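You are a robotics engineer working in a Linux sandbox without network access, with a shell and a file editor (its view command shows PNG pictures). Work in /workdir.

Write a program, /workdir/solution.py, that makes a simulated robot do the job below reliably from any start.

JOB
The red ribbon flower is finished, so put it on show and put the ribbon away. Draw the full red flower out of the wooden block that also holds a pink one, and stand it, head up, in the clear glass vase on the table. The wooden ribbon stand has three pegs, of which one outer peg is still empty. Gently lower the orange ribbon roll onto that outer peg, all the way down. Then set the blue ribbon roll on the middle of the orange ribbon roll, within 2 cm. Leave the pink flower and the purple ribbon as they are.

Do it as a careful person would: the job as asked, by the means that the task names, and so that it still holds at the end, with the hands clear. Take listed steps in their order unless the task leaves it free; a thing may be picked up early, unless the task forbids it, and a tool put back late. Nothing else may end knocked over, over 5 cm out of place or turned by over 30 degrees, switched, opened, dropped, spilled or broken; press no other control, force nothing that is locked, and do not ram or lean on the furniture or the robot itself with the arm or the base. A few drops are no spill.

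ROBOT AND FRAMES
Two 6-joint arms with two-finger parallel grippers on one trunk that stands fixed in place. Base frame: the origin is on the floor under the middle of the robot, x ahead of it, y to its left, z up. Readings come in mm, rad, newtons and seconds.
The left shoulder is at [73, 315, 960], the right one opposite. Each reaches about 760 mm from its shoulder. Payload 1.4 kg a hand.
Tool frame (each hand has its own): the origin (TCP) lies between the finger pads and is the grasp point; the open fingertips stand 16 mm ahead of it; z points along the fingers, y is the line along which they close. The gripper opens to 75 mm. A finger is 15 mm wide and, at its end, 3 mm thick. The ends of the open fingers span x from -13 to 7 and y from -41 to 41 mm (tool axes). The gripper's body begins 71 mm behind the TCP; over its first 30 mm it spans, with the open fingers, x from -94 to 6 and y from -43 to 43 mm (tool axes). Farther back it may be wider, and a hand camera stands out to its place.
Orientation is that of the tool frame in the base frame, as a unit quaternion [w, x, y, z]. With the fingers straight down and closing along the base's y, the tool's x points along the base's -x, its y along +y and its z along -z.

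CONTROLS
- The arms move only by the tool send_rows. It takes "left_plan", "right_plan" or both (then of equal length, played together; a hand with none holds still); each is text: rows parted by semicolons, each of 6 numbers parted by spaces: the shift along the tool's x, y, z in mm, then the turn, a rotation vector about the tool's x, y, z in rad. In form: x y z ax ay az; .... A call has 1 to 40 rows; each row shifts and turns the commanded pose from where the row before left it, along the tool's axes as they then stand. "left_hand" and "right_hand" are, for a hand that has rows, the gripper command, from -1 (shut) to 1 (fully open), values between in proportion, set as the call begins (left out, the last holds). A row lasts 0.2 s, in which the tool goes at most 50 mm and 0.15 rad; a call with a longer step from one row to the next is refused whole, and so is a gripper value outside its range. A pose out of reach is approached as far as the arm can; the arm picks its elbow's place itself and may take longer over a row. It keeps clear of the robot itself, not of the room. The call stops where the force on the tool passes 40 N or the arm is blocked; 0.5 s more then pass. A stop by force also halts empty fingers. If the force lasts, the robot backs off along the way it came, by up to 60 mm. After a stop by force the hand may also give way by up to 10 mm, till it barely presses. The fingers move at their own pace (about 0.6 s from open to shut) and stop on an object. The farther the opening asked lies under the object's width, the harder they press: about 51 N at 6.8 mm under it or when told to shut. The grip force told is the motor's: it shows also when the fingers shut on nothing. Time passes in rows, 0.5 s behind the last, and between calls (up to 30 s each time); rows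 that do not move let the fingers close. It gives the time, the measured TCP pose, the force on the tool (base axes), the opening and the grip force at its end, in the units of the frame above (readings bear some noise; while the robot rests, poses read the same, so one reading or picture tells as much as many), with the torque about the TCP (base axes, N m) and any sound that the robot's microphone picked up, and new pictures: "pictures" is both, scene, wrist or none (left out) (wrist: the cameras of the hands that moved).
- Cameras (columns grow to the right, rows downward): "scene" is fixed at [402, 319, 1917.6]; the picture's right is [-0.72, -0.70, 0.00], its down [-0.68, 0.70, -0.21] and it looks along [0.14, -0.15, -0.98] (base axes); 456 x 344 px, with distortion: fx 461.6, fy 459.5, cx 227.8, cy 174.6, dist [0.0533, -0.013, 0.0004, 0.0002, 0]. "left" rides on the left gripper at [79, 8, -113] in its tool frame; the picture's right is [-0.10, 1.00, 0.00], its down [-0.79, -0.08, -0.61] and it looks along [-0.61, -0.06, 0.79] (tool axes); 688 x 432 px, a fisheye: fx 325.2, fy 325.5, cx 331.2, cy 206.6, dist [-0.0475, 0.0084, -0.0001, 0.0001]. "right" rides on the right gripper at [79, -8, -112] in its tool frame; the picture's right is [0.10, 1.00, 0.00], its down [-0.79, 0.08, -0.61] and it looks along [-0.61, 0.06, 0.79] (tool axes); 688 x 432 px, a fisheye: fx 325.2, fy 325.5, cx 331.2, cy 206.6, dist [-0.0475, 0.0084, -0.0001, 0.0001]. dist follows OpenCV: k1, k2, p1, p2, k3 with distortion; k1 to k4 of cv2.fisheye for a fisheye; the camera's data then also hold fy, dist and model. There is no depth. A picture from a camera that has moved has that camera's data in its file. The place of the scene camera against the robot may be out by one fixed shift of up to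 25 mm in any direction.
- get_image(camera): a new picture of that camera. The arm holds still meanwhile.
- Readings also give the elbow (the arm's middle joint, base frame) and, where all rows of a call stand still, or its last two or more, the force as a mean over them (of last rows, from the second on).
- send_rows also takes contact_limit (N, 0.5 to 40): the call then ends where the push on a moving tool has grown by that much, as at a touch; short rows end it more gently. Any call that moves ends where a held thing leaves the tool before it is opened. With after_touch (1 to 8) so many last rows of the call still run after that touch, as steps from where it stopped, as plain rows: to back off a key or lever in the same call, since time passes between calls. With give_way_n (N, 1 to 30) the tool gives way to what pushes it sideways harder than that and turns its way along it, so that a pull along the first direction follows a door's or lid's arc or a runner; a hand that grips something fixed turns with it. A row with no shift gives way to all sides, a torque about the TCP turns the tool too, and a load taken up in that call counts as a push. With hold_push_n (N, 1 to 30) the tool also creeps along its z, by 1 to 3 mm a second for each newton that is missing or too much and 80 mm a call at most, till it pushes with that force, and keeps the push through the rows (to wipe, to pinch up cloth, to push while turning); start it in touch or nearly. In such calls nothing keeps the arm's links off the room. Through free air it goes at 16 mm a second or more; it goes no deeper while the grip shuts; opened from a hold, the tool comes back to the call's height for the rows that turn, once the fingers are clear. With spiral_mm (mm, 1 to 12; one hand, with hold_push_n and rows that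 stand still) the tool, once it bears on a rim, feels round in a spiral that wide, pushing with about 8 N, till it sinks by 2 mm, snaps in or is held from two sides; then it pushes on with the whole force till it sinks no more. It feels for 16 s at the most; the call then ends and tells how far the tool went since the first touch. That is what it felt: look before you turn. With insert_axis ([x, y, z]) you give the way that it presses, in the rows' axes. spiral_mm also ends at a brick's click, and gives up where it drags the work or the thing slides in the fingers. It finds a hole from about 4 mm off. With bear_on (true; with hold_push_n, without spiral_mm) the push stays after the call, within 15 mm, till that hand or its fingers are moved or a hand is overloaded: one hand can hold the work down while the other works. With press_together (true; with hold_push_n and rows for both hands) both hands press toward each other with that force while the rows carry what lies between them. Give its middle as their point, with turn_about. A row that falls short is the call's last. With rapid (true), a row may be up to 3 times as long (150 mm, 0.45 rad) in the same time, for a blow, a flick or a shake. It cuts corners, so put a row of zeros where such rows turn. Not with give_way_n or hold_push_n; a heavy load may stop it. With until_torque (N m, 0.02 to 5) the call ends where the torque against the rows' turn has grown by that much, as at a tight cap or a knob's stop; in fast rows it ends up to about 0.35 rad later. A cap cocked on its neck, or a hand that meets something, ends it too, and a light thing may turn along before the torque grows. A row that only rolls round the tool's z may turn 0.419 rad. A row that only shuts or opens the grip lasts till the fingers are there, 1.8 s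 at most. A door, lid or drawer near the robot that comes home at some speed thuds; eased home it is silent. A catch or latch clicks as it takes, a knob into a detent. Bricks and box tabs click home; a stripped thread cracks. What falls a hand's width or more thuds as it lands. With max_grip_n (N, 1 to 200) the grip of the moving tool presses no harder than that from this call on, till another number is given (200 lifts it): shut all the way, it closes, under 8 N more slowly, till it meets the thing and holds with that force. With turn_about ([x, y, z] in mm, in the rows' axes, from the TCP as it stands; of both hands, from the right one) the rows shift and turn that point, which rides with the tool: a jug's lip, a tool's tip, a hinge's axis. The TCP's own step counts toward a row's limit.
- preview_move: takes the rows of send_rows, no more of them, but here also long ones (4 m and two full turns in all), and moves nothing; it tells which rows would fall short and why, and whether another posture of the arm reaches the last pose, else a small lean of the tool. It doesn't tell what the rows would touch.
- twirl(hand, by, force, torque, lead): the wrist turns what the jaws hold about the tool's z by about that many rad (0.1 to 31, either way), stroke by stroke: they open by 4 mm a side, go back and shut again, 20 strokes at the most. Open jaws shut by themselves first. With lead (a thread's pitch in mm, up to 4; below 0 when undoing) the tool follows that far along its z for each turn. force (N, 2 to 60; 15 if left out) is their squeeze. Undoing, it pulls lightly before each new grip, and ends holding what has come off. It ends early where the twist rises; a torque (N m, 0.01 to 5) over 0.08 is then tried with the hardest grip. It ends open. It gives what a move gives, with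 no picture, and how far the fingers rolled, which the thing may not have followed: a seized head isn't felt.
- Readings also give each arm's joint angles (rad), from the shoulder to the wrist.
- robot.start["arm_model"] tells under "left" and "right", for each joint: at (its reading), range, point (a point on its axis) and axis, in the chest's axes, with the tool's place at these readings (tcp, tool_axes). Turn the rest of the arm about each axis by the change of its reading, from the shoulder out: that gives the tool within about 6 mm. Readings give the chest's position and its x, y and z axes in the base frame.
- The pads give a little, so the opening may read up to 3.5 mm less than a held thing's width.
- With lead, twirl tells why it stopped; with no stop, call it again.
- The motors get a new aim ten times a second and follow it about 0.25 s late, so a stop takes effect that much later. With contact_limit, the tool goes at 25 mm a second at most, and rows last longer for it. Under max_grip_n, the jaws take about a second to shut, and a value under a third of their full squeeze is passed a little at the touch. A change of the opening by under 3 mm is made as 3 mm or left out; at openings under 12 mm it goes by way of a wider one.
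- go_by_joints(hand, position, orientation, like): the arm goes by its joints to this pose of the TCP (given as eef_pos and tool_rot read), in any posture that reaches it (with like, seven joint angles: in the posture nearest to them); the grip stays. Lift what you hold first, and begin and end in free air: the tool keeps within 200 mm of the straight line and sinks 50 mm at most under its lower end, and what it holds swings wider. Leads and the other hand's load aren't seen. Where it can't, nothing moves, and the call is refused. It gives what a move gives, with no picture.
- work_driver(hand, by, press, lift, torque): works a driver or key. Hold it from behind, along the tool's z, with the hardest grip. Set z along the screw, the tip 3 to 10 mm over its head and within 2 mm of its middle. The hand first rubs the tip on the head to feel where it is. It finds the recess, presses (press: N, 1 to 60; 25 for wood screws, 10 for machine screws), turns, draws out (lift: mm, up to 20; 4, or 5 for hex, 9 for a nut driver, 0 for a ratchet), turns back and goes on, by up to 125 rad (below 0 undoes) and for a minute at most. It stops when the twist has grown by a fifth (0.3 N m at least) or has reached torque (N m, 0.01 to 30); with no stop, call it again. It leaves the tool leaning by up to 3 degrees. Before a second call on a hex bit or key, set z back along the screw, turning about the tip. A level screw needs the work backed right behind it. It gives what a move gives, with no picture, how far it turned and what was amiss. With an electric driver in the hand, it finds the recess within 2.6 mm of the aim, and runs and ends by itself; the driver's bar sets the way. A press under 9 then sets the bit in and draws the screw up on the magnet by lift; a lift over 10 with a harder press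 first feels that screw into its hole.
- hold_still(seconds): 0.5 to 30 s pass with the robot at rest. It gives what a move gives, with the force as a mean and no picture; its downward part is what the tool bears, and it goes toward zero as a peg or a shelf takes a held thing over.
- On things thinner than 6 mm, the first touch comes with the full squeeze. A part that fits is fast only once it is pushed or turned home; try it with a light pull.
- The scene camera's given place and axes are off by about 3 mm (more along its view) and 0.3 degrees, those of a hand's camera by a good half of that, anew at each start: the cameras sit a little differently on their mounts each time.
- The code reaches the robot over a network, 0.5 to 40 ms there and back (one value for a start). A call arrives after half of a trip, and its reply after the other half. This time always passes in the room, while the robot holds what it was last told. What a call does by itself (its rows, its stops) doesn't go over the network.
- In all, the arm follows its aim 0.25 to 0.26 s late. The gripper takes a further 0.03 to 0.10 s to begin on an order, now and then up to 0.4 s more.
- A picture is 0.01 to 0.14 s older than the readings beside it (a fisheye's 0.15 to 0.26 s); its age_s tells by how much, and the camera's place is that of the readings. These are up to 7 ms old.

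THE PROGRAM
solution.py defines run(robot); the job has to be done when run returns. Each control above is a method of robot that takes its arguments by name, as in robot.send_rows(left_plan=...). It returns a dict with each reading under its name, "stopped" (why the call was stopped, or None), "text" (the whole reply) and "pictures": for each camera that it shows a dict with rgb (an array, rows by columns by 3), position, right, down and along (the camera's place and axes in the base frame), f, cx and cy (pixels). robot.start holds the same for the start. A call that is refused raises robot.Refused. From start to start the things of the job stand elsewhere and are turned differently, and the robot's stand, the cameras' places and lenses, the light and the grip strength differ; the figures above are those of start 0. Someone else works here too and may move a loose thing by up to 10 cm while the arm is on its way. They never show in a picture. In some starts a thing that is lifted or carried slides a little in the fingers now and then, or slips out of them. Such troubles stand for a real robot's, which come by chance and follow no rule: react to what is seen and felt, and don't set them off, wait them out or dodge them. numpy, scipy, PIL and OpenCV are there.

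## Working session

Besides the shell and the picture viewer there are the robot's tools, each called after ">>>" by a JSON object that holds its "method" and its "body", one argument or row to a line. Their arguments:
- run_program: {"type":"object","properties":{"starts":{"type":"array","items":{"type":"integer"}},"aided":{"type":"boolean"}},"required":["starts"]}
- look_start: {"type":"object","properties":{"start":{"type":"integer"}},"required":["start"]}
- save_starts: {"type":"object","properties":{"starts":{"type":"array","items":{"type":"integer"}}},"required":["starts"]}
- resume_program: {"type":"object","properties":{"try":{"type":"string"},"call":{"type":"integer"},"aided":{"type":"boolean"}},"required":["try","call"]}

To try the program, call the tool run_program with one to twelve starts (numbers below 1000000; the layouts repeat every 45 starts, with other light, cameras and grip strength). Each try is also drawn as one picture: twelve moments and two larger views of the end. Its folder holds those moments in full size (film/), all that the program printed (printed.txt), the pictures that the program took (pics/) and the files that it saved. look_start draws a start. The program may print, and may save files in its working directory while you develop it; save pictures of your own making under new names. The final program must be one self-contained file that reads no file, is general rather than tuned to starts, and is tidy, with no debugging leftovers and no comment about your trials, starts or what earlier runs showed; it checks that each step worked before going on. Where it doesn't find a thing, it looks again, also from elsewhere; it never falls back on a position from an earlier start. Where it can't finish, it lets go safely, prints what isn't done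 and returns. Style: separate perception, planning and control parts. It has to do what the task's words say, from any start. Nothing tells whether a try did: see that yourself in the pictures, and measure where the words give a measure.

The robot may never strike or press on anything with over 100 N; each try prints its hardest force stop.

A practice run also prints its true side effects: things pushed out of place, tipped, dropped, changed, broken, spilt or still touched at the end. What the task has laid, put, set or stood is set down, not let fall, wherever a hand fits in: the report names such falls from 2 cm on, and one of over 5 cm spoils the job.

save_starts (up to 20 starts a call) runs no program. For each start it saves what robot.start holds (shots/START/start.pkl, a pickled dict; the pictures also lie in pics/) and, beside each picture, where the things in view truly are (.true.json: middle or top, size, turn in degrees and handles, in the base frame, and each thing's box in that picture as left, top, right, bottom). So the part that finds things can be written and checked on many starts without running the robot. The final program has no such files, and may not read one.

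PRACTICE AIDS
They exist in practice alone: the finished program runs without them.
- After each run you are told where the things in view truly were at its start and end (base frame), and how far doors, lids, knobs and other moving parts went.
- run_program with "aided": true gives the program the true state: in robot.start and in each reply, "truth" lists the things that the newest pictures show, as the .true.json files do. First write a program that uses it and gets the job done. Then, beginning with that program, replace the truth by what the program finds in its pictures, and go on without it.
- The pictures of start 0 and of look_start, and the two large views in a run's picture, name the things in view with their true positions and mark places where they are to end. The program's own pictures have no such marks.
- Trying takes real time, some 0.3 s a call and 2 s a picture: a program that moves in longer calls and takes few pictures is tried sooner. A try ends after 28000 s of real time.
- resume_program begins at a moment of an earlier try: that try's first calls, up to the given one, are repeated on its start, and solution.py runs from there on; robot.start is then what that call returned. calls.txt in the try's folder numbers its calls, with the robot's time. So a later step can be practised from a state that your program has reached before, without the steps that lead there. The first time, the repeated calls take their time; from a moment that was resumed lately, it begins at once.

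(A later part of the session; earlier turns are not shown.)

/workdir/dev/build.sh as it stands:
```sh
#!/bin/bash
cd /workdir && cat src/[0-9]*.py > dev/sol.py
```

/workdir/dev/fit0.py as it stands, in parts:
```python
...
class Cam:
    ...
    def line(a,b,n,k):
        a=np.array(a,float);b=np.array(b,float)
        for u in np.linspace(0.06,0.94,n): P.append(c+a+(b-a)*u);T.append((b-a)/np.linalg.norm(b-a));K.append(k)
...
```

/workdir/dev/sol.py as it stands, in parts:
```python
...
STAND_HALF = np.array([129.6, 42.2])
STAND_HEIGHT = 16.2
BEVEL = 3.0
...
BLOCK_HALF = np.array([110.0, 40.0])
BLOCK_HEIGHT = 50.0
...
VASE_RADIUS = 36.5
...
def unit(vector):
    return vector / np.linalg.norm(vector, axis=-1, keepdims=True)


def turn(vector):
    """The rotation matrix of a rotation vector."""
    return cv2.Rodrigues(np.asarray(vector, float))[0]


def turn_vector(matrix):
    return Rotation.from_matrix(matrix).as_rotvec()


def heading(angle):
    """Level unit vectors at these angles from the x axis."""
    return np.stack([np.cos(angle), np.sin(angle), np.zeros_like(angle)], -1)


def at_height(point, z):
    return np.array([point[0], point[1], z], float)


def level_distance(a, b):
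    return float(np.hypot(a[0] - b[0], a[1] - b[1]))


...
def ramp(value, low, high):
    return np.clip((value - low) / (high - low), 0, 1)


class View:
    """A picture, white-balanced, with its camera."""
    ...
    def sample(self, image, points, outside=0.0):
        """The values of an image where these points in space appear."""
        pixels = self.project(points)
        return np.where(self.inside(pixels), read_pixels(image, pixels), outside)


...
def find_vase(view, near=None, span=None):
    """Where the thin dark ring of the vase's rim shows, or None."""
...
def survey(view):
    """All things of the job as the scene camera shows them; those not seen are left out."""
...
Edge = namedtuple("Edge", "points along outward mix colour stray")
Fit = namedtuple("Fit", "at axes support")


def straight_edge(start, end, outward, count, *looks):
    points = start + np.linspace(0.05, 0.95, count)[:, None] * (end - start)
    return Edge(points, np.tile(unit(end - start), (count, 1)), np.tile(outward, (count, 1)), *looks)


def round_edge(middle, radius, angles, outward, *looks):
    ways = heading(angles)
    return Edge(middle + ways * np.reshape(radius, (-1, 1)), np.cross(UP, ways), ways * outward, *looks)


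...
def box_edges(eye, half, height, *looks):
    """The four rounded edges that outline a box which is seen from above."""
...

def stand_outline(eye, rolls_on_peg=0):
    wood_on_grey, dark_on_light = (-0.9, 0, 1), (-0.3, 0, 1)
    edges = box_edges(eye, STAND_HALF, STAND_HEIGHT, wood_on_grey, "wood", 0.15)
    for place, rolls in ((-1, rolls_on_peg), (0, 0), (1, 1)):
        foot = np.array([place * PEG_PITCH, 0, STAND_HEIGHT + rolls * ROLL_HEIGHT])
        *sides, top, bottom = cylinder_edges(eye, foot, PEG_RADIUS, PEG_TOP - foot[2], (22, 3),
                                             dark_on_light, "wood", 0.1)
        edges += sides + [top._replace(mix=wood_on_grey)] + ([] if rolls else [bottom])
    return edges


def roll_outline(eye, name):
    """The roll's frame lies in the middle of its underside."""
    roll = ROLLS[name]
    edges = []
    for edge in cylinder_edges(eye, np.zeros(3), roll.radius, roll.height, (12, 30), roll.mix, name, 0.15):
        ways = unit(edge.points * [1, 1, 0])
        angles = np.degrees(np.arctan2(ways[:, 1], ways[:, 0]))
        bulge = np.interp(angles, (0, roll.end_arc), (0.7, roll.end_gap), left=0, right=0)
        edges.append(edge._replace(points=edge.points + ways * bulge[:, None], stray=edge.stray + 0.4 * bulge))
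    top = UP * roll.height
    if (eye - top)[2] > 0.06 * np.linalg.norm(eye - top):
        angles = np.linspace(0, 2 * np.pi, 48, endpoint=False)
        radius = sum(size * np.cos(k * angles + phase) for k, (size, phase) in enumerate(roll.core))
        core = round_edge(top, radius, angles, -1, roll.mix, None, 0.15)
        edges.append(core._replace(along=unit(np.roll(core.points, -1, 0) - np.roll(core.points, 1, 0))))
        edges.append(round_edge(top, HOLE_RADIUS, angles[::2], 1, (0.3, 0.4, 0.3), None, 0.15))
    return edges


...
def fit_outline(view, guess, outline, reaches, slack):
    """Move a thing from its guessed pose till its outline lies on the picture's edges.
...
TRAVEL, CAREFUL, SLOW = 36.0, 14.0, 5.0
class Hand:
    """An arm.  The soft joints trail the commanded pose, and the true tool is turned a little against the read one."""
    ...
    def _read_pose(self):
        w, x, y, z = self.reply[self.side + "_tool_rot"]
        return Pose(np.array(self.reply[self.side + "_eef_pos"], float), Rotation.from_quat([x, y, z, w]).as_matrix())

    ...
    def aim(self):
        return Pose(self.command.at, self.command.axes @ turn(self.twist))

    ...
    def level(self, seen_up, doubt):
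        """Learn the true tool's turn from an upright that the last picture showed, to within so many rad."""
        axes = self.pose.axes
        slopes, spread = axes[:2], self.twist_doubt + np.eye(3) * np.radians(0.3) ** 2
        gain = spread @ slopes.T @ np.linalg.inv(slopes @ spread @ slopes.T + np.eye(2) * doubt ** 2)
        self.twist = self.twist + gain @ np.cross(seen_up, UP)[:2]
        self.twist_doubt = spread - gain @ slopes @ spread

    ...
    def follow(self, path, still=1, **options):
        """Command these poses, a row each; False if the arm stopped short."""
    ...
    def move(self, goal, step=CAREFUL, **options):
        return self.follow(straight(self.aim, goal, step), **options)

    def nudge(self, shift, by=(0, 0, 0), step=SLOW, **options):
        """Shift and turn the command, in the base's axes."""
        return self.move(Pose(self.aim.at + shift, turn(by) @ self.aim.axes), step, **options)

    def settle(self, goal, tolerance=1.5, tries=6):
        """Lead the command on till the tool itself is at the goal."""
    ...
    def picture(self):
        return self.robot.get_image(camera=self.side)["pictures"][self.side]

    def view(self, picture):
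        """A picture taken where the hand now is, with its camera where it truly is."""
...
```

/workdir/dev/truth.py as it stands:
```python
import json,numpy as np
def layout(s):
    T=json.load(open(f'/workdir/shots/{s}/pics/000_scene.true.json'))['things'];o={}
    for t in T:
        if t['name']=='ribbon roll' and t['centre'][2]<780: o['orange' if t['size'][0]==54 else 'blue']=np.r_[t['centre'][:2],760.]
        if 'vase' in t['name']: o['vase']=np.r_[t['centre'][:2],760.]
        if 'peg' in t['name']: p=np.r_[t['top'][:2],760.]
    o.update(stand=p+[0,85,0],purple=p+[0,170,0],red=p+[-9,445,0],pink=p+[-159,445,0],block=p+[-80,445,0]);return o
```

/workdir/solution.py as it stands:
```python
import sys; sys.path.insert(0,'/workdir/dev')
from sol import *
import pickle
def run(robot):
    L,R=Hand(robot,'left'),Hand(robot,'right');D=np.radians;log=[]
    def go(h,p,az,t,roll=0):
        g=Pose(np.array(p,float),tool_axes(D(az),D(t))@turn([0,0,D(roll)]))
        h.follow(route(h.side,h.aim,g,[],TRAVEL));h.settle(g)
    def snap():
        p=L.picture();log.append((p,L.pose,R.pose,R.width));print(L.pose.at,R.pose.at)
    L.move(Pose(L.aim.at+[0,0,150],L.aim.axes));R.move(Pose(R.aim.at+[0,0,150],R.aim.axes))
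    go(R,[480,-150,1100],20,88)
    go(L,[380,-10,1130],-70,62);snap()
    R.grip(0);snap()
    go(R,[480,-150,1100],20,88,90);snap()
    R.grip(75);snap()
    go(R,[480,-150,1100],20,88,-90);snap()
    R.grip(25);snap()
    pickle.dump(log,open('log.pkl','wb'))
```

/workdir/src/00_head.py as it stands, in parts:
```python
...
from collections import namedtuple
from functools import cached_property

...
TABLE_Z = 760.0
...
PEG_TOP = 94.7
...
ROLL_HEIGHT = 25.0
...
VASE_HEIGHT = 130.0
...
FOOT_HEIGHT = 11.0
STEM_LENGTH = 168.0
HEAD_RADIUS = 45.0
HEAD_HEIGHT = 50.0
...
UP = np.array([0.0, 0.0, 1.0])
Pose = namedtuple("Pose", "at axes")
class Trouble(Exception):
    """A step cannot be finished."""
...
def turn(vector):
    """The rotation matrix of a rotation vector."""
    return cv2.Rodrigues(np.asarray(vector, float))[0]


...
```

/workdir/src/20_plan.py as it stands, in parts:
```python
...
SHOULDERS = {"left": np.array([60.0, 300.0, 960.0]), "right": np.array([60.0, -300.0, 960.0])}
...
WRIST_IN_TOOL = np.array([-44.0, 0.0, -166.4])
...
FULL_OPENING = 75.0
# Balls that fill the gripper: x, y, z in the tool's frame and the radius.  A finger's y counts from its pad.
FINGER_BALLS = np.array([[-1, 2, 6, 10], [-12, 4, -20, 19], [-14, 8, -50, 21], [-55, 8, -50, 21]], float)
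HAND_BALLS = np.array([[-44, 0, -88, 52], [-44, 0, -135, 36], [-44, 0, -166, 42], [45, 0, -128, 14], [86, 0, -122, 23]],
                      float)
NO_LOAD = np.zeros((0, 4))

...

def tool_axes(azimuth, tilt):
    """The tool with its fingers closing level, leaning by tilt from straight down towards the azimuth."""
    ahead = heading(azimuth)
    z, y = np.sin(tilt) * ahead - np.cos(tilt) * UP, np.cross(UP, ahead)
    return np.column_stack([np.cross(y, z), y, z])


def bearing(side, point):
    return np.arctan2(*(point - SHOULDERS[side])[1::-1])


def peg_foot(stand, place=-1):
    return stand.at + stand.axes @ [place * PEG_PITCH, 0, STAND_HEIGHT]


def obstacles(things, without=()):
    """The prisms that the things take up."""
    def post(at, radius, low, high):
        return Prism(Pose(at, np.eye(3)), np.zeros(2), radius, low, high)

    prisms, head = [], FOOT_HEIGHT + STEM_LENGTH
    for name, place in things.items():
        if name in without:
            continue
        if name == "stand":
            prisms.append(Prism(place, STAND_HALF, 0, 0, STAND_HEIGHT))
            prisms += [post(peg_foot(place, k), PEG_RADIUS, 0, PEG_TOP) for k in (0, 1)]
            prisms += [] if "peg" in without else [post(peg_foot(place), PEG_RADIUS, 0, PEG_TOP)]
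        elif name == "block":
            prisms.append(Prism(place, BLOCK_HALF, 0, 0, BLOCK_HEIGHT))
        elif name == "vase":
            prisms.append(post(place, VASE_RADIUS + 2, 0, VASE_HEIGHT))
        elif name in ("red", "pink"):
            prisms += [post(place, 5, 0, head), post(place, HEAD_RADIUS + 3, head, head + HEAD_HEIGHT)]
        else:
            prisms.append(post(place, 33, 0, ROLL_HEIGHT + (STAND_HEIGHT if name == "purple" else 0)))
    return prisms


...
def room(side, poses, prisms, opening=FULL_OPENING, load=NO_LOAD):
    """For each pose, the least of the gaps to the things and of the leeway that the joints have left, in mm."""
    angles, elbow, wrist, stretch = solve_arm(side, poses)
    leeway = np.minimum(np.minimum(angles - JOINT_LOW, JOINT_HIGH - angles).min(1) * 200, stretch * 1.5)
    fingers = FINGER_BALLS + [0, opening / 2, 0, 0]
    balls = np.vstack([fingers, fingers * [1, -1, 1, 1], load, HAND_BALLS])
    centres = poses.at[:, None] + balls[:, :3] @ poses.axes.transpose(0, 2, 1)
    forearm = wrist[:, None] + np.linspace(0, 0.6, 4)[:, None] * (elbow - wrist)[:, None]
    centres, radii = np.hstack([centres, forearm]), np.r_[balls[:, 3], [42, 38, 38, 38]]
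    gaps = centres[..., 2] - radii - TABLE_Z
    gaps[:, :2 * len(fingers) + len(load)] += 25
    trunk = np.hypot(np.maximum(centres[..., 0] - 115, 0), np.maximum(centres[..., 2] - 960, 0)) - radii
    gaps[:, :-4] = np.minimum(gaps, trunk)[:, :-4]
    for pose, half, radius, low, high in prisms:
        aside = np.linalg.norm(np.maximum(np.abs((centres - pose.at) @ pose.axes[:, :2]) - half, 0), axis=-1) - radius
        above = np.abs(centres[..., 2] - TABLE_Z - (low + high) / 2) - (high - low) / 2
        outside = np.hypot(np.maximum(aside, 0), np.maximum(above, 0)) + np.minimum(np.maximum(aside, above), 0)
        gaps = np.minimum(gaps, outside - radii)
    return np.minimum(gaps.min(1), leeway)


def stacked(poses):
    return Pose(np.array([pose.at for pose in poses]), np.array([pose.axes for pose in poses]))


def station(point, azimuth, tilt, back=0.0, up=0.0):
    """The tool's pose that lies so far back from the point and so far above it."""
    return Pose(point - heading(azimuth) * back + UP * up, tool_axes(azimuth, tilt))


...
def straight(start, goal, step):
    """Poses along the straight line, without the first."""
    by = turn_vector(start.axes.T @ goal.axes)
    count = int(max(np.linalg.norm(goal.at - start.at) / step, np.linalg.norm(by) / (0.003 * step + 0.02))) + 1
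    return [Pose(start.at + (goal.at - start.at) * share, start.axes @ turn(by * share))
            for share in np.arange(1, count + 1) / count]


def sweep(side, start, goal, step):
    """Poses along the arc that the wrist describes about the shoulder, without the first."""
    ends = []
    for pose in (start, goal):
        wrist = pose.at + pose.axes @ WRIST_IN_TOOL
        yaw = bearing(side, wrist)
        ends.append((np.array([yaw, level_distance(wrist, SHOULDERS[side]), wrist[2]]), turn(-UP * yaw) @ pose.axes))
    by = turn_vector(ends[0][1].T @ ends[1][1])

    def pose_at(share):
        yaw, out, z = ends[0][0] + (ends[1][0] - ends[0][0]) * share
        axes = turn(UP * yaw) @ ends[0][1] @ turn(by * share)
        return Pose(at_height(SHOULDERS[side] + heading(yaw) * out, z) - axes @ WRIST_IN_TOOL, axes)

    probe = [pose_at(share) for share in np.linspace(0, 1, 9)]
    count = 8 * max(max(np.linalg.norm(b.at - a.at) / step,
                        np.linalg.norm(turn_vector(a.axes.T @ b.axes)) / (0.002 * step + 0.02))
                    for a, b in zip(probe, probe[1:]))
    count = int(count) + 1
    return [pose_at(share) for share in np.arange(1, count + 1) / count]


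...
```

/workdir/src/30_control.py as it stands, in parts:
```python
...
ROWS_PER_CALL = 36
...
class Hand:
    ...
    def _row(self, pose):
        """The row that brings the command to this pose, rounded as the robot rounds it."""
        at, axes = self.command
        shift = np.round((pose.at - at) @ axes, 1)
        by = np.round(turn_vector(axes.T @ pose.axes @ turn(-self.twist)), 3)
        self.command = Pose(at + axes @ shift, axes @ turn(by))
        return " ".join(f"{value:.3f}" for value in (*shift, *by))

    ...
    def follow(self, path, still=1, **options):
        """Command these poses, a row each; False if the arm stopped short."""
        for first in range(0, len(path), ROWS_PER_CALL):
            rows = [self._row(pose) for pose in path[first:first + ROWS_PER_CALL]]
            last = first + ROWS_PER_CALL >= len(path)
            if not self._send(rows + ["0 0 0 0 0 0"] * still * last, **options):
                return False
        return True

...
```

View /workdir/view/a.png

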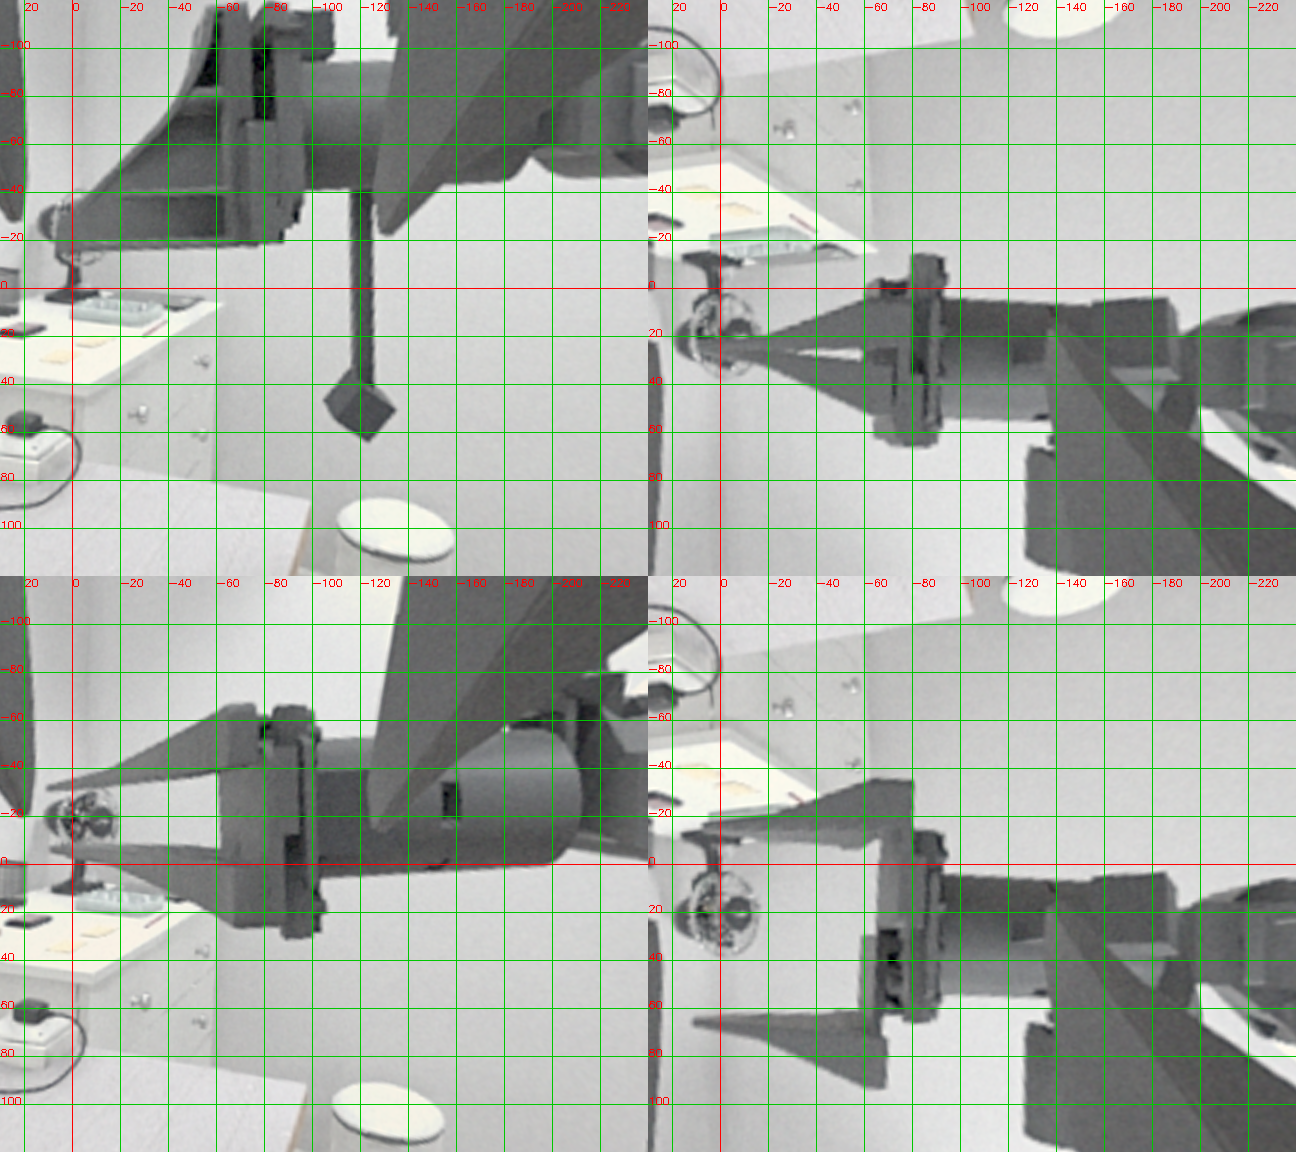

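```bash
cd /workdir; python3 - <<'EOF'
import re
p='src/20_plan.py';s=open(p).read()
a=s.index('FINGER_BALLS =');b=s.index('NO_LOAD =')
s=s[:a]+'''FINGER_BALLS = np.array([[-2, 2, 6, 10], [-11, 5, -20, 18], [-14, 11, -52, 20], [-45, 10, -55, 20], [-76, 10, -64, 20]], float)
HAND_BALLS = np.array([[-44, 0, -88, 50], [-44, 0, -135, 31], [-44, 0, -166, 34], [10, 0, -115, 16], [45, 0, -115, 16],
                       [79, 0, -115, 23]], float)
'''+s[b:]
s=s.replace('''            prisms += [post(place, 5, 0, head), post(place, HEAD_RADIUS + 3, head, head + HEAD_HEIGHT)]
''','''            prisms += [post(place, 5, 0, head), post(place, 0.7 * HEAD_RADIUS, head, head + HEAD_HEIGHT),
                       post(place, HEAD_RADIUS, head + 0.4 * HEAD_HEIGHT, head + HEAD_HEIGHT)]
''')
a=s.index('    fingers = FINGER_BALLS');b=s.index('def stacked')
s=s[:a]+'''    fingers = FINGER_BALLS + [0, opening / 2, 0, 0]
    balls = np.vstack([fingers, fingers * [1, -1, 1, 1], load, HAND_BALLS])
    centres = poses.at[:, None] + balls[:, :3] @ poses.axes.transpose(0, 2, 1)
    forearm = wrist[:, None] + np.linspace(0, 0.6, 5)[:, None] * (elbow - wrist)[:, None]
    centres = np.hstack([centres, (centres[:, -4:-3] + wrist[:, None]) / 2, forearm])
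    radii = np.r_[balls[:, 3], [34, 35, 31, 31, 31, 31]]
    may_go_low = 22.0 * (np.arange(len(radii)) < len(balls) - len(HAND_BALLS))
    gaps = centres[..., 2] - radii - TABLE_Z + may_go_low
    trunk = np.hypot(np.maximum(centres[..., 0] - 115, 0), np.maximum(centres[..., 2] - 960, 0)) - radii
    gaps[:, :len(balls)] = np.minimum(gaps, trunk)[:, :len(balls)]
    for pose, half, radius, low, high in prisms:
        aside = np.linalg.norm(np.maximum(np.abs((centres - pose.at) @ pose.axes[:, :2]) - half, 0), axis=-1) - radius
        above = np.abs(centres[..., 2] - TABLE_Z - (low + high) / 2) - (high - low) / 2
        outside = np.hypot(np.maximum(aside, 0), np.maximum(above, 0)) + np.minimum(np.maximum(aside, above), 0)
        gaps = np.minimum(gaps, outside - radii + may_go_low * (high <= STAND_HEIGHT))
    return np.minimum(gaps.min(1), leeway)


'''+s[b:]
open(p,'w').write(s)
EOF
sed -n '/^def stacked/,$p' src/20_plan.py | head -5
```

```text
def stacked(poses):
    return Pose(np.array([pose.at for pose in poses]), np.array([pose.axes for pose in poses]))


def station(point, azimuth, tilt, back=0.0, up=0.0):
```

```bash
cd /workdir; python3 - <<'EOF'
p='src/20_plan.py';s=open(p).read()
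a=s.index('def tool_axes');b=s.index('def bearing')
s=s[:a]+'''def tool_axes(azimuth, tilt):
    """The tool with its fingers closing level, leaning by tilt from straight down towards the azimuth."""
    ahead = heading(azimuth)
    z, y = np.sin(tilt) * ahead - np.cos(tilt) * UP, np.cross(UP, ahead)
    return np.stack([np.cross(y, z), y, z], -1)


'''+s[b:]
a=s.index('def station')
s=s[:a]+'''def station(point, azimuth, tilt, back=0.0, up=0.0, swerve=0.0):
    """The tool's pose so far back from the point and above it; with a swerve, it comes in on a curve."""
    return Pose(point - heading(azimuth - 2 * swerve) * back + UP * up, tool_axes(azimuth + swerve, tilt))


def best_azimuth(side, point, tilt, stations, prisms, opening=FULL_OPENING, load=NO_LOAD, dislike=None):
    """The merit and the azimuth from which the tool has most room at all these stations."""
    direct = bearing(side, point)
    azimuths = direct + np.radians(np.arange(-111, 112, 3))
    least = np.min([room(side, station(point, azimuths, tilt, *each), prisms, opening, load) for each in stations], 0)
    merit = 30 * np.tanh(least / 30) + np.minimum(least, 0) - 2 * (azimuths - direct) ** 2
    if dislike is not None:
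        merit -= dislike(azimuths)
    return merit.max(), azimuths[np.argmax(merit)]


def straight(start, goal, step):
    """Poses along the straight line, without the first."""
    by = turn_vector(start.axes.T @ goal.axes)
    count = int(max(np.linalg.norm(goal.at - start.at) / step, np.linalg.norm(by) / (0.003 * step + 0.02))) + 1
    return [Pose(start.at + (goal.at - start.at) * share, start.axes @ turn(by * share))
            for share in np.arange(1, count + 1) / count]


def to_polar(side, pose):
    """The wrist's bearing and distance from the shoulder and its height, and the tool's axes against the arm's plane."""
    wrist = pose.at + pose.axes @ WRIST_IN_TOOL
    yaw = bearing(side, wrist)
    return np.array([yaw, level_distance(wrist, SHOULDERS[side]), wrist[2]]), turn(-UP * yaw) @ pose.axes


def from_polar(side, wrist, axes):
    axes = turn(UP * wrist[0]) @ axes
    return Pose(at_height(SHOULDERS[side] + heading(wrist[0]) * wrist[1], wrist[2]) - axes @ WRIST_IN_TOOL, axes)


def sweep(side, start, goal, step):
    """Poses along the arc that the wrist describes about the shoulder, without the first."""
    (first, first_axes), (last, last_axes) = to_polar(side, start), to_polar(side, goal)
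    by = turn_vector(first_axes.T @ last_axes)

    def spaced(count):
        return [from_polar(side, first + (last - first) * share, first_axes @ turn(by * share))
                for share in np.arange(count + 1) / count]

    probe = spaced(5)
    return spaced(5 * max(len(straight(a, b, step * 5)) for a, b in zip(probe, probe[1:])) * 5)[1:]


EOF
```

```text
  File "<stdin>", line 12
    s=s[:a]+'''def station(point, azimuth, tilt, back=0.0, up=0.0, swerve=0.0):
            ^
SyntaxError: unterminated triple-quoted string literal (detected at line 60)
```

```bash
cd /workdir; python3 - <<'EOF'
p='src/20_plan.py';s=open(p).read()
a=s.index('def tool_axes');b=s.index('def bearing')
s=s[:a]+'''def tool_axes(azimuth, tilt):
    """The tool with its fingers closing level, leaning by tilt from straight down towards the azimuth."""
    ahead = heading(azimuth)
    z, y = np.sin(tilt) * ahead - np.cos(tilt) * UP, np.cross(UP, ahead)
    return np.stack([np.cross(y, z), y, z], -1)


'''+s[b:]
s=s.replace('''    """For each pose, the least of the gaps to the things and of the leeway that the joints have left, in mm."""''','''    """For each pose: the least gap between the arm and the things, and the leeway that its joints have left, in mm."""''')
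s=s.replace('return np.minimum(gaps.min(1), leeway)','return gaps.min(1), leeway')
a=s.index('def stacked')
s=s[:a]+'''def station(point, azimuth, tilt, back=0.0, up=0.0, swerve=0.0):
    """The tool's pose so far back from the point and above it; with a swerve, it comes in on a curve."""
    return Pose(point - heading(azimuth - 2 * swerve) * back + UP * up, tool_axes(azimuth + swerve, tilt))


def best_azimuth(side, point, tilt, stations, prisms, opening=FULL_OPENING, load=NO_LOAD, dislike=None):
    """The merit and the azimuth from which the tool has most room at all these stations."""
    direct = bearing(side, point)
    azimuths = direct + np.radians(np.arange(-111, 112, 3))
    least = np.min([room(side, station(point, azimuths, tilt, *each), prisms, opening, load) for each in stations], (0, 1))
    merit = 30 * np.tanh(least / 30) + np.minimum(least, 0) - 2 * (azimuths - direct) ** 2
    if dislike is not None:
        merit -= dislike(azimuths)
    return merit.max(), azimuths[np.argmax(merit)]


def spaced(poses_at, step):
    """A path, without its first pose, cut into pieces no longer than step."""
    at, axes = poses_at(np.linspace(0, 1, 9)[:, None])
    shifts = np.linalg.norm(np.diff(at, axis=0), axis=1)
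    turns = np.linalg.norm(turn_vector(axes[:-1].transpose(0, 2, 1) @ axes[1:]), axis=1)
    count = int(8 * max(shifts.max() / step, turns.max() / (0.0025 * step + 0.02))) + 1
    return poses_at(np.arange(1, count + 1)[:, None] / count)


def straight(start, goal, step):
    by = turn_vector(start.axes.T @ goal.axes)
    return spaced(lambda share: Pose(start.at + (goal.at - start.at) * share, start.axes @ turn(by * share)), step)


def to_polar(side, pose):
    """The wrist's bearing and distance from the shoulder and its height, and the tool's axes against the arm's plane."""
    wrist = pose.at + pose.axes @ WRIST_IN_TOOL
    yaw = bearing(side, wrist)
    return np.array([yaw, level_distance(wrist, SHOULDERS[side]), wrist[2]]), turn(-UP * yaw) @ pose.axes


def from_polar(side, wrist, axes):
    axes = turn(UP * wrist[..., :1]) @ axes
    at = at_height(SHOULDERS[side], 0) + heading(wrist[..., 0]) * wrist[..., 1:2] + UP * wrist[..., 2:]
    return Pose(at - axes @ WRIST_IN_TOOL, axes)


def sweep(side, start, goal, step):
    """The path on which the wrist describes an arc about the shoulder."""
    (first, first_axes), (last, last_axes) = to_polar(side, start), to_polar(side, goal)
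    by = turn_vector(first_axes.T @ last_axes)
    return spaced(lambda share: from_polar(side, first + (last - first) * share, first_axes @ turn(by * share)), step)


def route(side, start, goal, prisms, step, opening=FULL_OPENING, load=NO_LOAD):
    """The lowest path from start to goal that keeps well clear of the things: up, across and down."""
    ends = Pose(np.array([start.at, goal.at]), np.array([start.axes, goal.axes]))
    end_gaps, end_leeway = room(side, ends, prisms, opening, load)

    def risk(a, b):
        path = sweep(side, a, b, 12)
        gaps, leeway = room(side, path, prisms, opening, load)
        wanted = np.minimum((end_gaps - 2 + 0.25 * np.linalg.norm(path.at[:, None] - ends.at, axis=-1)).min(1), 35)
        return max(0, (wanted - gaps - 2 * np.minimum(gaps - min(end_gaps.min(), 3), 0)).max(),
                   3 * (min(end_leeway.min() - 2, 8) - leeway.min()))

    def above(end, z):
        if z <= end.at[2]:
            return 0, end
        wrist, axes = to_polar(side, end)
        vias = [from_polar(side, wrist + [yaw, out, z - end.at[2]], axes)
                for out in (0, -30, 30, -60, -110, -160) for yaw in (0, -0.15, 0.15)]
        return min(((risk(end, via), via) for via in vias), key=lambda option: option[0])

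    options = []
    for z in (0, 850, 900, 950, 1000, 1050, 1100, 1150, 1200):
        (going_up, first), (coming_down, last) = above(start, z), above(goal, z)
        options.append((max(going_up, risk(first, last), coming_down), first, last))
        if options[-1][0] == 0:
            break
    least, first, last = min(options, key=lambda option: option[0])
    if least > 45:
        raise Trouble("there is no free way for the arm")
    legs = [sweep(side, a, b, step) for a, b in ((start, first), (first, last), (last, goal)) if a is not b]
    return Pose(*(np.concatenate(part) for part in zip(*legs)))


'''
open(p,'w').write(s)
p='src/00_head.py';s=open(p).read()
s=s.replace('''    return cv2.Rodrigues(np.asarray(vector, float))[0]''','''    return Rotation.from_rotvec(vector).as_matrix()''')
open(p,'w').write(s)
p='src/30_control.py';s=open(p).read()
s=s.replace('''        for first in range(0, len(path), ROWS_PER_CALL):
            rows = [self._row(pose) for pose in path[first:first + ROWS_PER_CALL]]
            last = first + ROWS_PER_CALL >= len(path)
''','''        poses = [Pose(*pose) for pose in zip(*path)]
        for first in range(0, len(poses), ROWS_PER_CALL):
            rows = [self._row(pose) for pose in poses[first:first + ROWS_PER_CALL]]
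            last = first + ROWS_PER_CALL >= len(poses)
''')
open(p,'w').write(s)
EOF
cat > src/22_tasks.py <<'EOF'
# ----------------------------------------------------------------------------
# Planning: how to take and to bring each thing
# ----------------------------------------------------------------------------

# The stem is taken so far above its foot and so far ahead of the TCP, where the fingers stay clear of the petals.
STEM_GRIP, STEM_AHEAD, STEM_OPENING = 114.0, 6.0, 50.0
STEM_APPROACH = 75.0
STEM_DRAW = 60.0
VASE_LEAN = np.radians(12)
ROLL_GRIP, ROLL_AHEAD = 20.5, 1.0
HOVER = 22.0

Plan = namedtuple("Plan", "merit azimuth tilt swerve", defaults=(0.0,))


def flower_load():
    """Balls that fill the flower in the fingers, in the tool's frame."""
    head = STEM_LENGTH - STEM_GRIP + HEAD_HEIGHT / 2
    stem = [[down, 0, STEM_AHEAD, 12] for down in np.linspace(20, STEM_GRIP - 10, 5)]
    return np.array(stem + [[-head, 0, STEM_AHEAD, HEAD_RADIUS]])


def roll_load(tilt):
    """Balls that fill a roll in the fingers, in the tool's frame."""
    ring = heading(np.linspace(0, 2 * np.pi, 8, endpoint=False)) * 20 - UP * (ROLL_GRIP - ROLL_HEIGHT / 2)
    return np.column_stack([ring @ tool_axes(0.0, tilt), np.full(len(ring), 14)])


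def plan_stem_grip(side, things):
    point, prisms, plans = things["red"] + UP * (FOOT_HEIGHT + STEM_GRIP), obstacles(things, ["red"]), []
    for tilt, swerve in product(np.radians([93, 90, 87]), np.radians([0, -10, 10])):
        stations = [(STEM_APPROACH * share + STEM_AHEAD, 0, swerve * share) for share in (1, 0.5, 0)]
        merit, azimuth = best_azimuth(side, point, tilt, stations + [(STEM_AHEAD, STEM_DRAW)], prisms, STEM_OPENING)
        plans.append(Plan(merit - 15 * abs(swerve) + 25 * (tilt - np.pi / 2), azimuth, tilt, swerve))
    return max(plans)


def plan_vase_entry(side, tilt, things):
    """The flower will lean away from the hand, which should be away from the pink flower too."""
    def crowding(azimuths):
        heads = things["vase"] + heading(azimuths) * 70
        return 0.5 * np.maximum(2 * HEAD_RADIUS + 20 - np.linalg.norm(heads - things["pink"], axis=1), 0)

    stations = [(-10, 150), (-10, 75), (-10, 0), (30, 10), (70, 20)]
    prisms = obstacles(things, ["red", "vase"])
    point = things["vase"] + UP * VASE_HEIGHT
    return Plan(*best_azimuth(side, point, tilt, stations, prisms, STEM_OPENING, dislike=crowding), tilt)


def plan_flower(things):
    """The arm that has most room both at the block and at the vase."""
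    merits = {}
    for side in SHOULDERS:
        grip = plan_stem_grip(side, things)
        merits[side] = min(grip.merit, plan_vase_entry(side, grip.tilt - VASE_LEAN, things).merit)
    side = max(merits, key=merits.get)
    if merits[side] < -20:
        raise Trouble("neither arm reaches both the flower and the vase")
    return side


def plan_roll_grip(side, tilt, name, things, dislike=None):
    stations = [(0, 0), (0, 25), (15, 55)]
    point = things[name] + UP * ROLL_GRIP
    return Plan(*best_azimuth(side, point, tilt, stations, obstacles(things, [name]), dislike=dislike), tilt)


def plan_threading(side, tilt, name, things):
    """The other pegs should be in the camera's sight, and not behind the roll."""
    foot, row = peg_foot(things["stand"]), things["stand"].axes[:, 0]
    point = foot + UP * (ROLL_GRIP + (ROLL_HEIGHT if name == "blue" else 0))
    top = TABLE_Z + PEG_TOP + ROLL_GRIP + HOVER - point[2]
    stations = [(0, top), (0, top / 2), (0, 0), (35, 30)]
    return Plan(*best_azimuth(side, point, tilt, stations, obstacles(things, [name, "peg", "orange"]),
                              dislike=lambda azimuths: 12 * (heading(azimuths) @ row - 0.35) ** 2), tilt)


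def plan_roll(name, things):
    """The arm and the tilt for a roll; the less tilt, the better the camera sees its hole."""
    merits = {}
    for side, degrees in product(SHOULDERS, range(32, 60, 2)):
        tilt = np.radians(degrees)
        merit = min(plan_roll_grip(side, tilt, name, things).merit, plan_threading(side, tilt, name, things).merit)
        merits[side, tilt] = merit - 0.3 * (degrees - 32) - 0.8 * max(degrees - 42, 0)
    side, tilt = max(merits, key=merits.get)
    if merits[side, tilt] < -30:
        raise Trouble(f"neither arm reaches both the {name} roll and the peg")
    return side, tilt


EOF
sed -i 's/^from functools import cached_property/from functools import cached_property\nfrom itertools import product/' src/00_head.py; dev/build.sh
cat > dev/t_plan.py <<'EOF'
from util import *
from truth import layout
def things(s):
    T=layout(s);T['stand']=Pose(T['stand'],turn(UP*np.pi/2));T['block']=Pose(T['block'],np.eye(3));return T
if __name__=='__main__':
  D=np.degrees
  for s in range(45):
    T=things(s);t0=time.time();side=plan_flower(T);a=plan_stem_grip(side,T);b=plan_vase_entry(side,a.tilt-VASE_LEAN,T)
    txt='%2d %s stem %3.0f@%4.0f t%2.0f s%3.0f vase %3.0f@%4.0f'%(s,side[0],a[0],*D(a[1:]),b[0],D(b[1]));T['red']=T['vase']+heading(b[1])*60
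    for n in('orange','blue'):
        side,t=plan_roll(n,T);a=plan_roll_grip(side,t,n,T);b=plan_threading(side,t,n,T)
        txt+=' | %s t%2.0f grip %3.0f@%4.0f peg %3.0f@%4.0f'%(side[0],D(t),a[0],D(a[1]),b[0],D(b[1]));del T[n]
    print(txt,'%.1f'%(time.time()-t0))
EOF
cd dev; python3 t_plan.py
```

```text
 0 l stem  15@  52 t87 s  0 vase  29@ -28 | l t52 grip   6@ -35 peg   7@ -14 | l t52 grip   5@  14 peg   7@ -14 3.5
 1 l stem  20@ -61 t87 s  0 vase  27@  19 | r t36 grip  22@ -13 peg  21@  37 | r t32 grip  22@  24 peg  24@  43 3.5
 2 l stem  15@ -57 t87 s 10 vase  29@  -0 | r t38 grip  22@  12 peg  22@  33 | r t38 grip  22@  37 peg  24@  30 3.5
 3 l stem  19@ -61 t87 s  0 vase  28@  28 | r t36 grip  22@   0 peg  21@  35 | r t32 grip  22@  26 peg  22@  23 3.5
 4 l stem  14@ -53 t90 s 10 vase  28@  18 | r t36 grip  22@   8 peg  21@  36 | r t32 grip  22@  45 peg  25@  45 3.5
 5 l stem  20@ -59 t87 s  0 vase  27@  19 | r t36 grip  22@ -12 peg  21@  37 | r t32 grip  22@  12 peg  24@  40 3.5
 6 l stem  14@ -56 t87 s 10 vase  28@  23 | r t50 grip  10@  17 peg  17@  21 | r t50 grip  10@  35 peg  17@  21 3.5
 7 l stem  18@ -59 t87 s  0 vase  28@  24 | r t44 grip  21@  17 peg  20@  18 | r t44 grip  21@  27 peg  20@  12 3.5
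 8 l stem  20@ -59 t87 s  0 vase  24@  15 | r t36 grip  22@ -17 peg  21@  37 | r t34 grip  22@  10 peg  23@  28 3.6
 9 l stem  18@ -59 t87 s  0 vase  29@  -6 | r t44 grip  21@   3 peg  20@  18 | r t44 grip  21@  22 peg  20@  12 2.6
10 l stem  -0@ -44 t93 s 10 vase  26@  48 | r t42 grip  23@  28 peg  22@  30 | r t42 grip  23@  49 peg  25@  33 2.5
11 l stem  14@ -53 t90 s 10 vase  27@  25 | r t36 grip  22@  12 peg  21@  36 | r t32 grip  22@  44 peg  25@  45 3.2
12 l stem  18@ -59 t87 s  0 vase  28@  17 | r t44 grip  21@   7 peg  20@  18 | r t44 grip  21@  26 peg  20@  12 3.1
13 l stem  18@ -59 t87 s  0 vase  29@ -26 | r t44 grip  21@  11 peg  20@  18 | r t44 grip  21@  25 peg  20@  12 2.5
14 l stem  18@ -59 t87 s  0 vase  29@   2 | r t44 grip  21@   7 peg  20@  18 | r t44 grip  21@  27 peg  20@  12 2.1
15 l stem  17@ -53 t90 s  0 vase  28@  20 | r t36 grip  22@  10 peg  21@  36 | r t32 grip  22@  34 peg  24@  45 2.6
16 l stem  14@ -53 t90 s 10 vase  19@  46 | r t36 grip  22@  12 peg  21@  36 | r t32 grip  22@  45 peg  25@  45 3.3
17 l stem  14@ -53 t90 s 10 vase  27@  33 | r t36 grip  22@   6 peg  21@  36 | r t32 grip  22@  33 peg  25@  45 2.0
18 l stem  17@ -53 t90 s  0 vase  27@   9 | r t36 grip  22@  15 peg  21@  36 | r t32 grip  22@  30 peg  24@  45 2.5
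19 l stem  17@ -53 t90 s  0 vase  28@  17 | r t36 grip  22@  26 peg  21@  36 | r t32 grip  22@  34 peg  24@  45 2.8
20 l stem  20@ -61 t87 s  0 vase  29@ -18 | r t36 grip  22@  -7 peg  21@  37 | r t32 grip  22@  18 peg  24@  43 3.1
21 r stem  18@  94 t90 s  0 vase  22@  37 | r t36 grip  22@ -11 peg  21@  36 | r t32 grip  22@  42 peg  24@  45 3.1
22 l stem  16@ -57 t87 s 10 vase  19@  34 | r t36 grip  22@   1 peg  21@  36 | r t32 grip  22@  26 peg  24@  45 2.3
23 l stem  17@ -53 t90 s  0 vase  26@  18 | r t36 grip  22@  14 peg  21@  36 | r t32 grip  22@  27 peg  24@  45 3.2
24 l stem  19@ -61 t87 s  0 vase  24@  40 | r t36 grip  22@   4 peg  21@  35 | r t32 grip  22@  30 peg  22@  23 3.4
25 l stem  18@ -59 t87 s  0 vase  29@  -2 | r t44 grip  21@   5 peg  20@  18 | r t44 grip  21@  20 peg  20@  12 3.5
26 l stem  14@ -56 t87 s 10 vase  29@ -16 | r t50 grip  10@  14 peg  17@  21 | r t50 grip  10@  33 peg  17@  21 2.8
27 l stem  15@ -57 t87 s 10 vase  28@  27 | r t38 grip  22@  10 peg  22@  33 | r t38 grip  22@  23 peg  24@  30 2.3
28 l stem  19@ -61 t87 s  0 vase  29@   5 | r t36 grip  22@   1 peg  21@  35 | r t32 grip  22@  18 peg  22@  23 2.2
29 l stem  14@ -53 t90 s 10 vase  28@  13 | r t36 grip  22@  55 peg  21@  36 | r t32 grip  22@  45 peg  25@  45 2.6
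30 l stem  18@ -59 t87 s  0 vase  29@ -27 | r t44 grip  21@   2 peg  20@  18 | r t44 grip  19@  69 peg  20@  12 3.1
31 l stem  18@ -59 t87 s  0 vase  28@  21 | r t44 grip  21@  11 peg  20@  18 | r t44 grip  21@  28 peg  20@  12 3.2
32 l stem  14@ -53 t90 s 10 vase  27@  23 | r t36 grip  22@  23 peg  21@  36 | r t32 grip  22@  41 peg  25@  45 3.0
33 l stem  15@ -57 t87 s 10 vase  25@  35 | r t38 grip  22@   6 peg  22@  33 | r t38 grip  22@  30 peg  24@  30 2.0
34 l stem  18@ -59 t87 s  0 vase  27@  37 | r t44 grip  21@  10 peg  20@  18 | r t44 grip  21@  27 peg  20@  12 2.2
35 l stem  17@ -53 t90 s  0 vase  28@   7 | r t36 grip  22@   6 peg  21@  36 | r t32 grip  22@  21 peg  24@  45 2.0
36 l stem  18@ -59 t87 s  0 vase  29@   1 | r t44 grip  21@   3 peg  20@  18 | r t44 grip  21@  20 peg  20@  12 2.0
37 l stem  14@ -53 t90 s 10 vase  25@  24 | r t36 grip  22@   9 peg  21@  36 | r t32 grip  22@  41 peg  25@  45 2.1
38 l stem  14@ -53 t90 s 10 vase  26@  28 | r t36 grip  22@  34 peg  21@  36 | r t32 grip  22@  12 peg  25@  45 2.0
39 l stem  19@ -57 t87 s  0 vase  28@  14 | r t36 grip  22@  15 peg  21@  37 | r t32 grip  22@  26 peg  24@  43 2.2
40 l stem  17@ -53 t90 s  0 vase  28@   7 | r t36 grip  22@  22 peg  21@  36 | r t32 grip  22@  34 peg  24@  45 2.2
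41 l stem  19@ -61 t87 s  0 vase  20@  41 | r t36 grip  22@   2 peg  21@  35 | r t32 grip  22@  20 peg  22@  23 2.3
42 l stem  12@ -51 t90 s 10 vase  23@  37 | r t36 grip  22@  12 peg  22@  36 | r t32 grip  22@  47 peg  24@  36 2.3
43 l stem  19@ -61 t87 s  0 vase  28@  17 | r t36 grip  22@  18 peg  21@  35 | r t32 grip  22@  15 peg  22@  23 2.0
44 l stem  14@ -53 t90 s 10 vase  20@  24 | r t36 grip  22@  13 peg  21@  36 | r t32 grip  21@  80 peg  25@  45 2.0
```

```bash
cd /workdir; python3 - <<'EOF'
p='src/14_outline.py';s=open(p).read()
s=s.replace('''def stand_outline(eye, rolls_on_peg=0):
    wood_on_grey, dark_on_light = (-0.9, 0, 1), (-0.3, 0, 1)
    edges = box_edges(eye, STAND_HALF, STAND_HEIGHT, wood_on_grey, "wood", 0.15)
''','''def block_outline(eye):
    edges = box_edges(eye, BLOCK_HALF, BLOCK_HEIGHT, WOOD_ON_GREY, "wood", 0.2)
    corners = np.array([[x, y, 0] for x in (-1, 1) for y in (-1, 1)]) * np.r_[BLOCK_HALF - BEVEL, 0]
    left = unit(np.cross(UP, -eye))
    for way in (left, -left):
        corner = max(corners, key=lambda each: unit((each - eye) * [1, 1, 0]) @ way) + BEVEL * way
        edges.append(straight_edge(corner, corner + UP * BLOCK_HEIGHT, way, 15, WOOD_ON_GREY, "wood", 0.2))
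    return edges


def rim_outline(eye):
    """The vase's frame lies in the middle of its rim."""
    angles = np.linspace(0, 2 * np.pi, 60, endpoint=False)
    return [round_edge(np.zeros(3), VASE_RADIUS + way, angles, way, GREY, None, 0.3) for way in (-1, 1)]


def stand_outline(eye, rolls_on_peg=0):
    edges = box_edges(eye, STAND_HALF, STAND_HEIGHT, WOOD_ON_GREY, "wood", 0.15)
''')
s=s.replace('dark_on_light, "wood", 0.1)','DARK_WOOD, "wood", 0.1)').replace('mix=wood_on_grey','mix=WOOD_ON_GREY').replace('(0.3, 0.4, 0.3)','GREY')
s=s.replace('''Fit = namedtuple("Fit", "at axes support")
''','''Fit = namedtuple("Fit", "at axes support")
GREY, WOOD_ON_GREY, DARK_WOOD = (0.3, 0.4, 0.3), (-0.9, 0, 1), (-0.3, 0, 1)
''')
s=s.rstrip()+'''


def fit_board(view, guess, outline, spread):
    """The pose of a wooden thing that may lie so many mm from the guess."""
    shifts = [np.zeros(3), *(heading(np.arange(6) * np.pi / 3) * spread)][:7 if spread else 1]
    fits = [fit_outline(view, Pose(guess.at + shift, guess.axes), outline, (24, 16, 10, 6, 4, 2.5), (12, 0.04, 0.08))
            for shift in shifts]
    return fit_outline(view, max(fits, key=lambda fit: fit.support), outline, (4, 2.5, 2.5), (12, 0.04, 0.08))


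def find_stem(view, low, high, span):
    """The two points, each moved sideways by up to span onto a thin dark line; None if there is no such line."""
    aside, offsets = unit(np.cross(high - low, low - view.origin)), np.arange(-span, span, 0.25)
    shares = np.linspace(0, 1, 50)[:, None]
    strip = (low + shares * (high - low))[:, None] + offsets[:, None] * aside
    left, middle, right = (view.sample(view.grey, strip + by * aside) for by in (-3, 0, 3))
    seen = (left > 0) & (right > 0)
    dark = seen * ramp(1 - middle / np.maximum(np.minimum(left, right), 0.05), 0, 0.9)
    ends = np.stack(np.meshgrid(*[np.arange(len(offsets))] * 2), -1).reshape(-1, 2)
    cells = np.rint(ends[:, 0] + shares * (ends[:, 1] - ends[:, 0])).astype(int)
    score = np.take_along_axis(dark, cells, 1).sum(0) / max(seen.any(1).sum(), 15)
    if score.max() < 0.3:
        return None
    moves = offsets[ends[score > 0.95 * score.max()]].mean(0)
    return low + moves[0] * aside, high + moves[1] * aside


'''
open(p,'w').write(s)
p='src/22_tasks.py';s=open(p).read()
s=s.replace('''def plan_stem_grip(''','''def plan_look(side, target, distance, dips, azimuth, prisms, load=NO_LOAD):
    """A pose near this azimuth from which the camera looks down at the target, clear of the fingers."""
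    options = []
    for rank, dip in enumerate(np.radians(dips)):
        tilt = np.pi / 2 - dip - LOOK_ABOVE_TOOL
        camera = tool_axes(0.0, tilt) @ CAMERA_IN_TOOL
        back, up = distance * np.cos(dip) + camera[0], distance * np.sin(dip) - camera[2]
        merit, best = best_azimuth(side, target, tilt, [(back, up)], prisms, load=load,
                                   dislike=lambda azimuths: 8 * (azimuths - azimuth) ** 2)
        options.append((merit - 2 * rank, station(target, best, tilt, back, up)))
    merit, pose = max(options, key=lambda option: option[0])
    if merit < -15:
        raise Trouble("the hand's camera cannot be brought into place")
    return pose


def plan_stem_grip(''',1)
s=s.replace('''HOVER = 22.0
''','''HOVER = 22.0
CAMERA_IN_TOOL = np.array([79.0, 0.0, -112.5])
LOOK_ABOVE_TOOL = np.radians(18)
''')
open(p,'w').write(s)
EOF
cat > dev/e1.py <<'EOF'
import sys; sys.path.insert(0,'/workdir/dev')
from sol import *
import pickle
np.set_printoptions(precision=1,suppress=True)
def run(robot):
    D=np.radians;log=[];H={s:Hand(robot,s) for s in SHOULDERS};f=open('log.txt','w')
    def say(*a): print(*a,file=f,flush=True)
    for s,y in(('left',1),('right',-1)):
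        h=H[s];h.move(Pose(at_height(h.aim.at,1030),h.aim.axes),TRAVEL);h.follow(sweep(s,h.aim,Pose(np.array([230,480*y,1020.]),tool_axes(D(45*y),0)),TRAVEL))
    r=robot.get_image(camera='scene');T=survey(View(r['pictures']['scene']));say(T)
    pickle.dump(r['truth'],open('truth.pkl','wb'))
    side=plan_flower(T);h=H[side];g=plan_stem_grip(side,T);say(side,g)
    def go(p,wo=(),load=NO_LOAD):
        h.follow(route(side,h.aim,p,obstacles(T,wo),TRAVEL,h.opening,load));say('go',p.at,h.pose.at-p.at,h.reply['stopped'])
    def look(tag):
        p=h.picture();v=h.view(p);log.append((tag,p,h._read_pose(),h.twist.copy(),dict(T)));pickle.dump(log,open('log.pkl','wb'));return v
    go(plan_look(side,(T['red']+T['block'].at)/2+UP*50,290,(20,25,15,30),g.azimuth,obstacles(T)))
    v=look('block');b=fit_board(v,T['block'],block_outline,22);say(b.at,b.support,np.degrees(b.axes[:2,2]))
    h.level(b.axes[:,2],.005);v=h.view(log[-1][1]);b=fit_board(v,T['block'],block_outline,22);say(b.at,b.support,np.degrees(b.axes[:2,2]),np.degrees(h.twist))
    sh=at_height(b.at-T['block'].at,0)
    for n in T: T[n]=T[n]+sh if not isinstance(T[n],Pose) else Pose(T[n].at+sh,T[n].axes)
    x=b.axes[:,0]*np.sign(b.axes[:,0]@(T['red']-T['pink']));hole=b.at+75*x
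    low,high=find_stem(v,hole+UP*55,hole+UP*170,12);say('stem',low,high)
    T['red']=at_height(high,TABLE_Z);T['pink']=at_height(b.at-75*x,TABLE_Z)
    g=plan_stem_grip(side,T);say(g)
    pt=low+unit(high-low)*(FOOT_HEIGHT+STEM_GRIP-55)
    h.grip(STEM_OPENING)
    p=station(pt,g.azimuth,g.tilt,STEM_APPROACH+STEM_AHEAD,0,g.swerve);go(p);h.settle(p,2.5)
    for share in(.5,0):
        v=look('near');low,high=find_stem(v,low,high,20);say('stem',low,high);pt=low+unit(high-low)*(FOOT_HEIGHT+STEM_GRIP-55)
        p=station(pt,g.azimuth,g.tilt,STEM_APPROACH*share+STEM_AHEAD,0,g.swerve*share);h.nudge(p.at-h.pose.at,turn_vector(p.axes@h.pose.axes.T),CAREFUL);h.settle(p,1.5);say(h.pose.at-p.at)
    v=look('at');say(find_stem(v,low,high,10))
    h.grip(0);say(h.width,h.upward_force);look('shut')
    for i in range(3):
        h.nudge(UP*25,still=3);say(h.pose.at,h.upward_force,h.reply['stopped'])
    look('drawn')
    e=plan_vase_entry(side,g.tilt-VASE_LEAN,T);say(e)
    go(plan_look(side,T['vase']+UP*VASE_HEIGHT,240,(45,40,35,30),e.azimuth,obstacles(T,['red']),flower_load()),['red'],flower_load())
    v=look('vase');at=find_vase(v,T['vase'],130);say('vase',at)
    if at is not None: T['vase']=at
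    rim=fit_outline(v,Pose(T['vase']+UP*VASE_HEIGHT,np.eye(3)),rim_outline,(8,5,3,2.5),(10,.01,.01));say(rim.at,rim.support)
    p=station(rim.at,e.azimuth,e.tilt,-9,150);go(p,['red'],flower_load());h.settle(p,3);look('over')
    for up in(60,20):
        p=station(rim.at,e.azimuth,e.tilt,-9,up);h.nudge(p.at-h.pose.at);h.settle(p,3);look('in');say(h.pose.at,h.upward_force)
    h.nudge(-UP*25,step=3,contact_limit=4);say(h.pose.at,h.upward_force,h.reply['stopped']);look('down')
    h.grip(22);look('open')
    h.nudge(-h.pose.axes[:,2]*70+UP*12,step=10);look('back')
    h.nudge(UP*120,step=30);robot.get_image(camera='scene')
EOF
dev/build.sh; cp dev/e1.py solution.py
```

```text
(no output)
```

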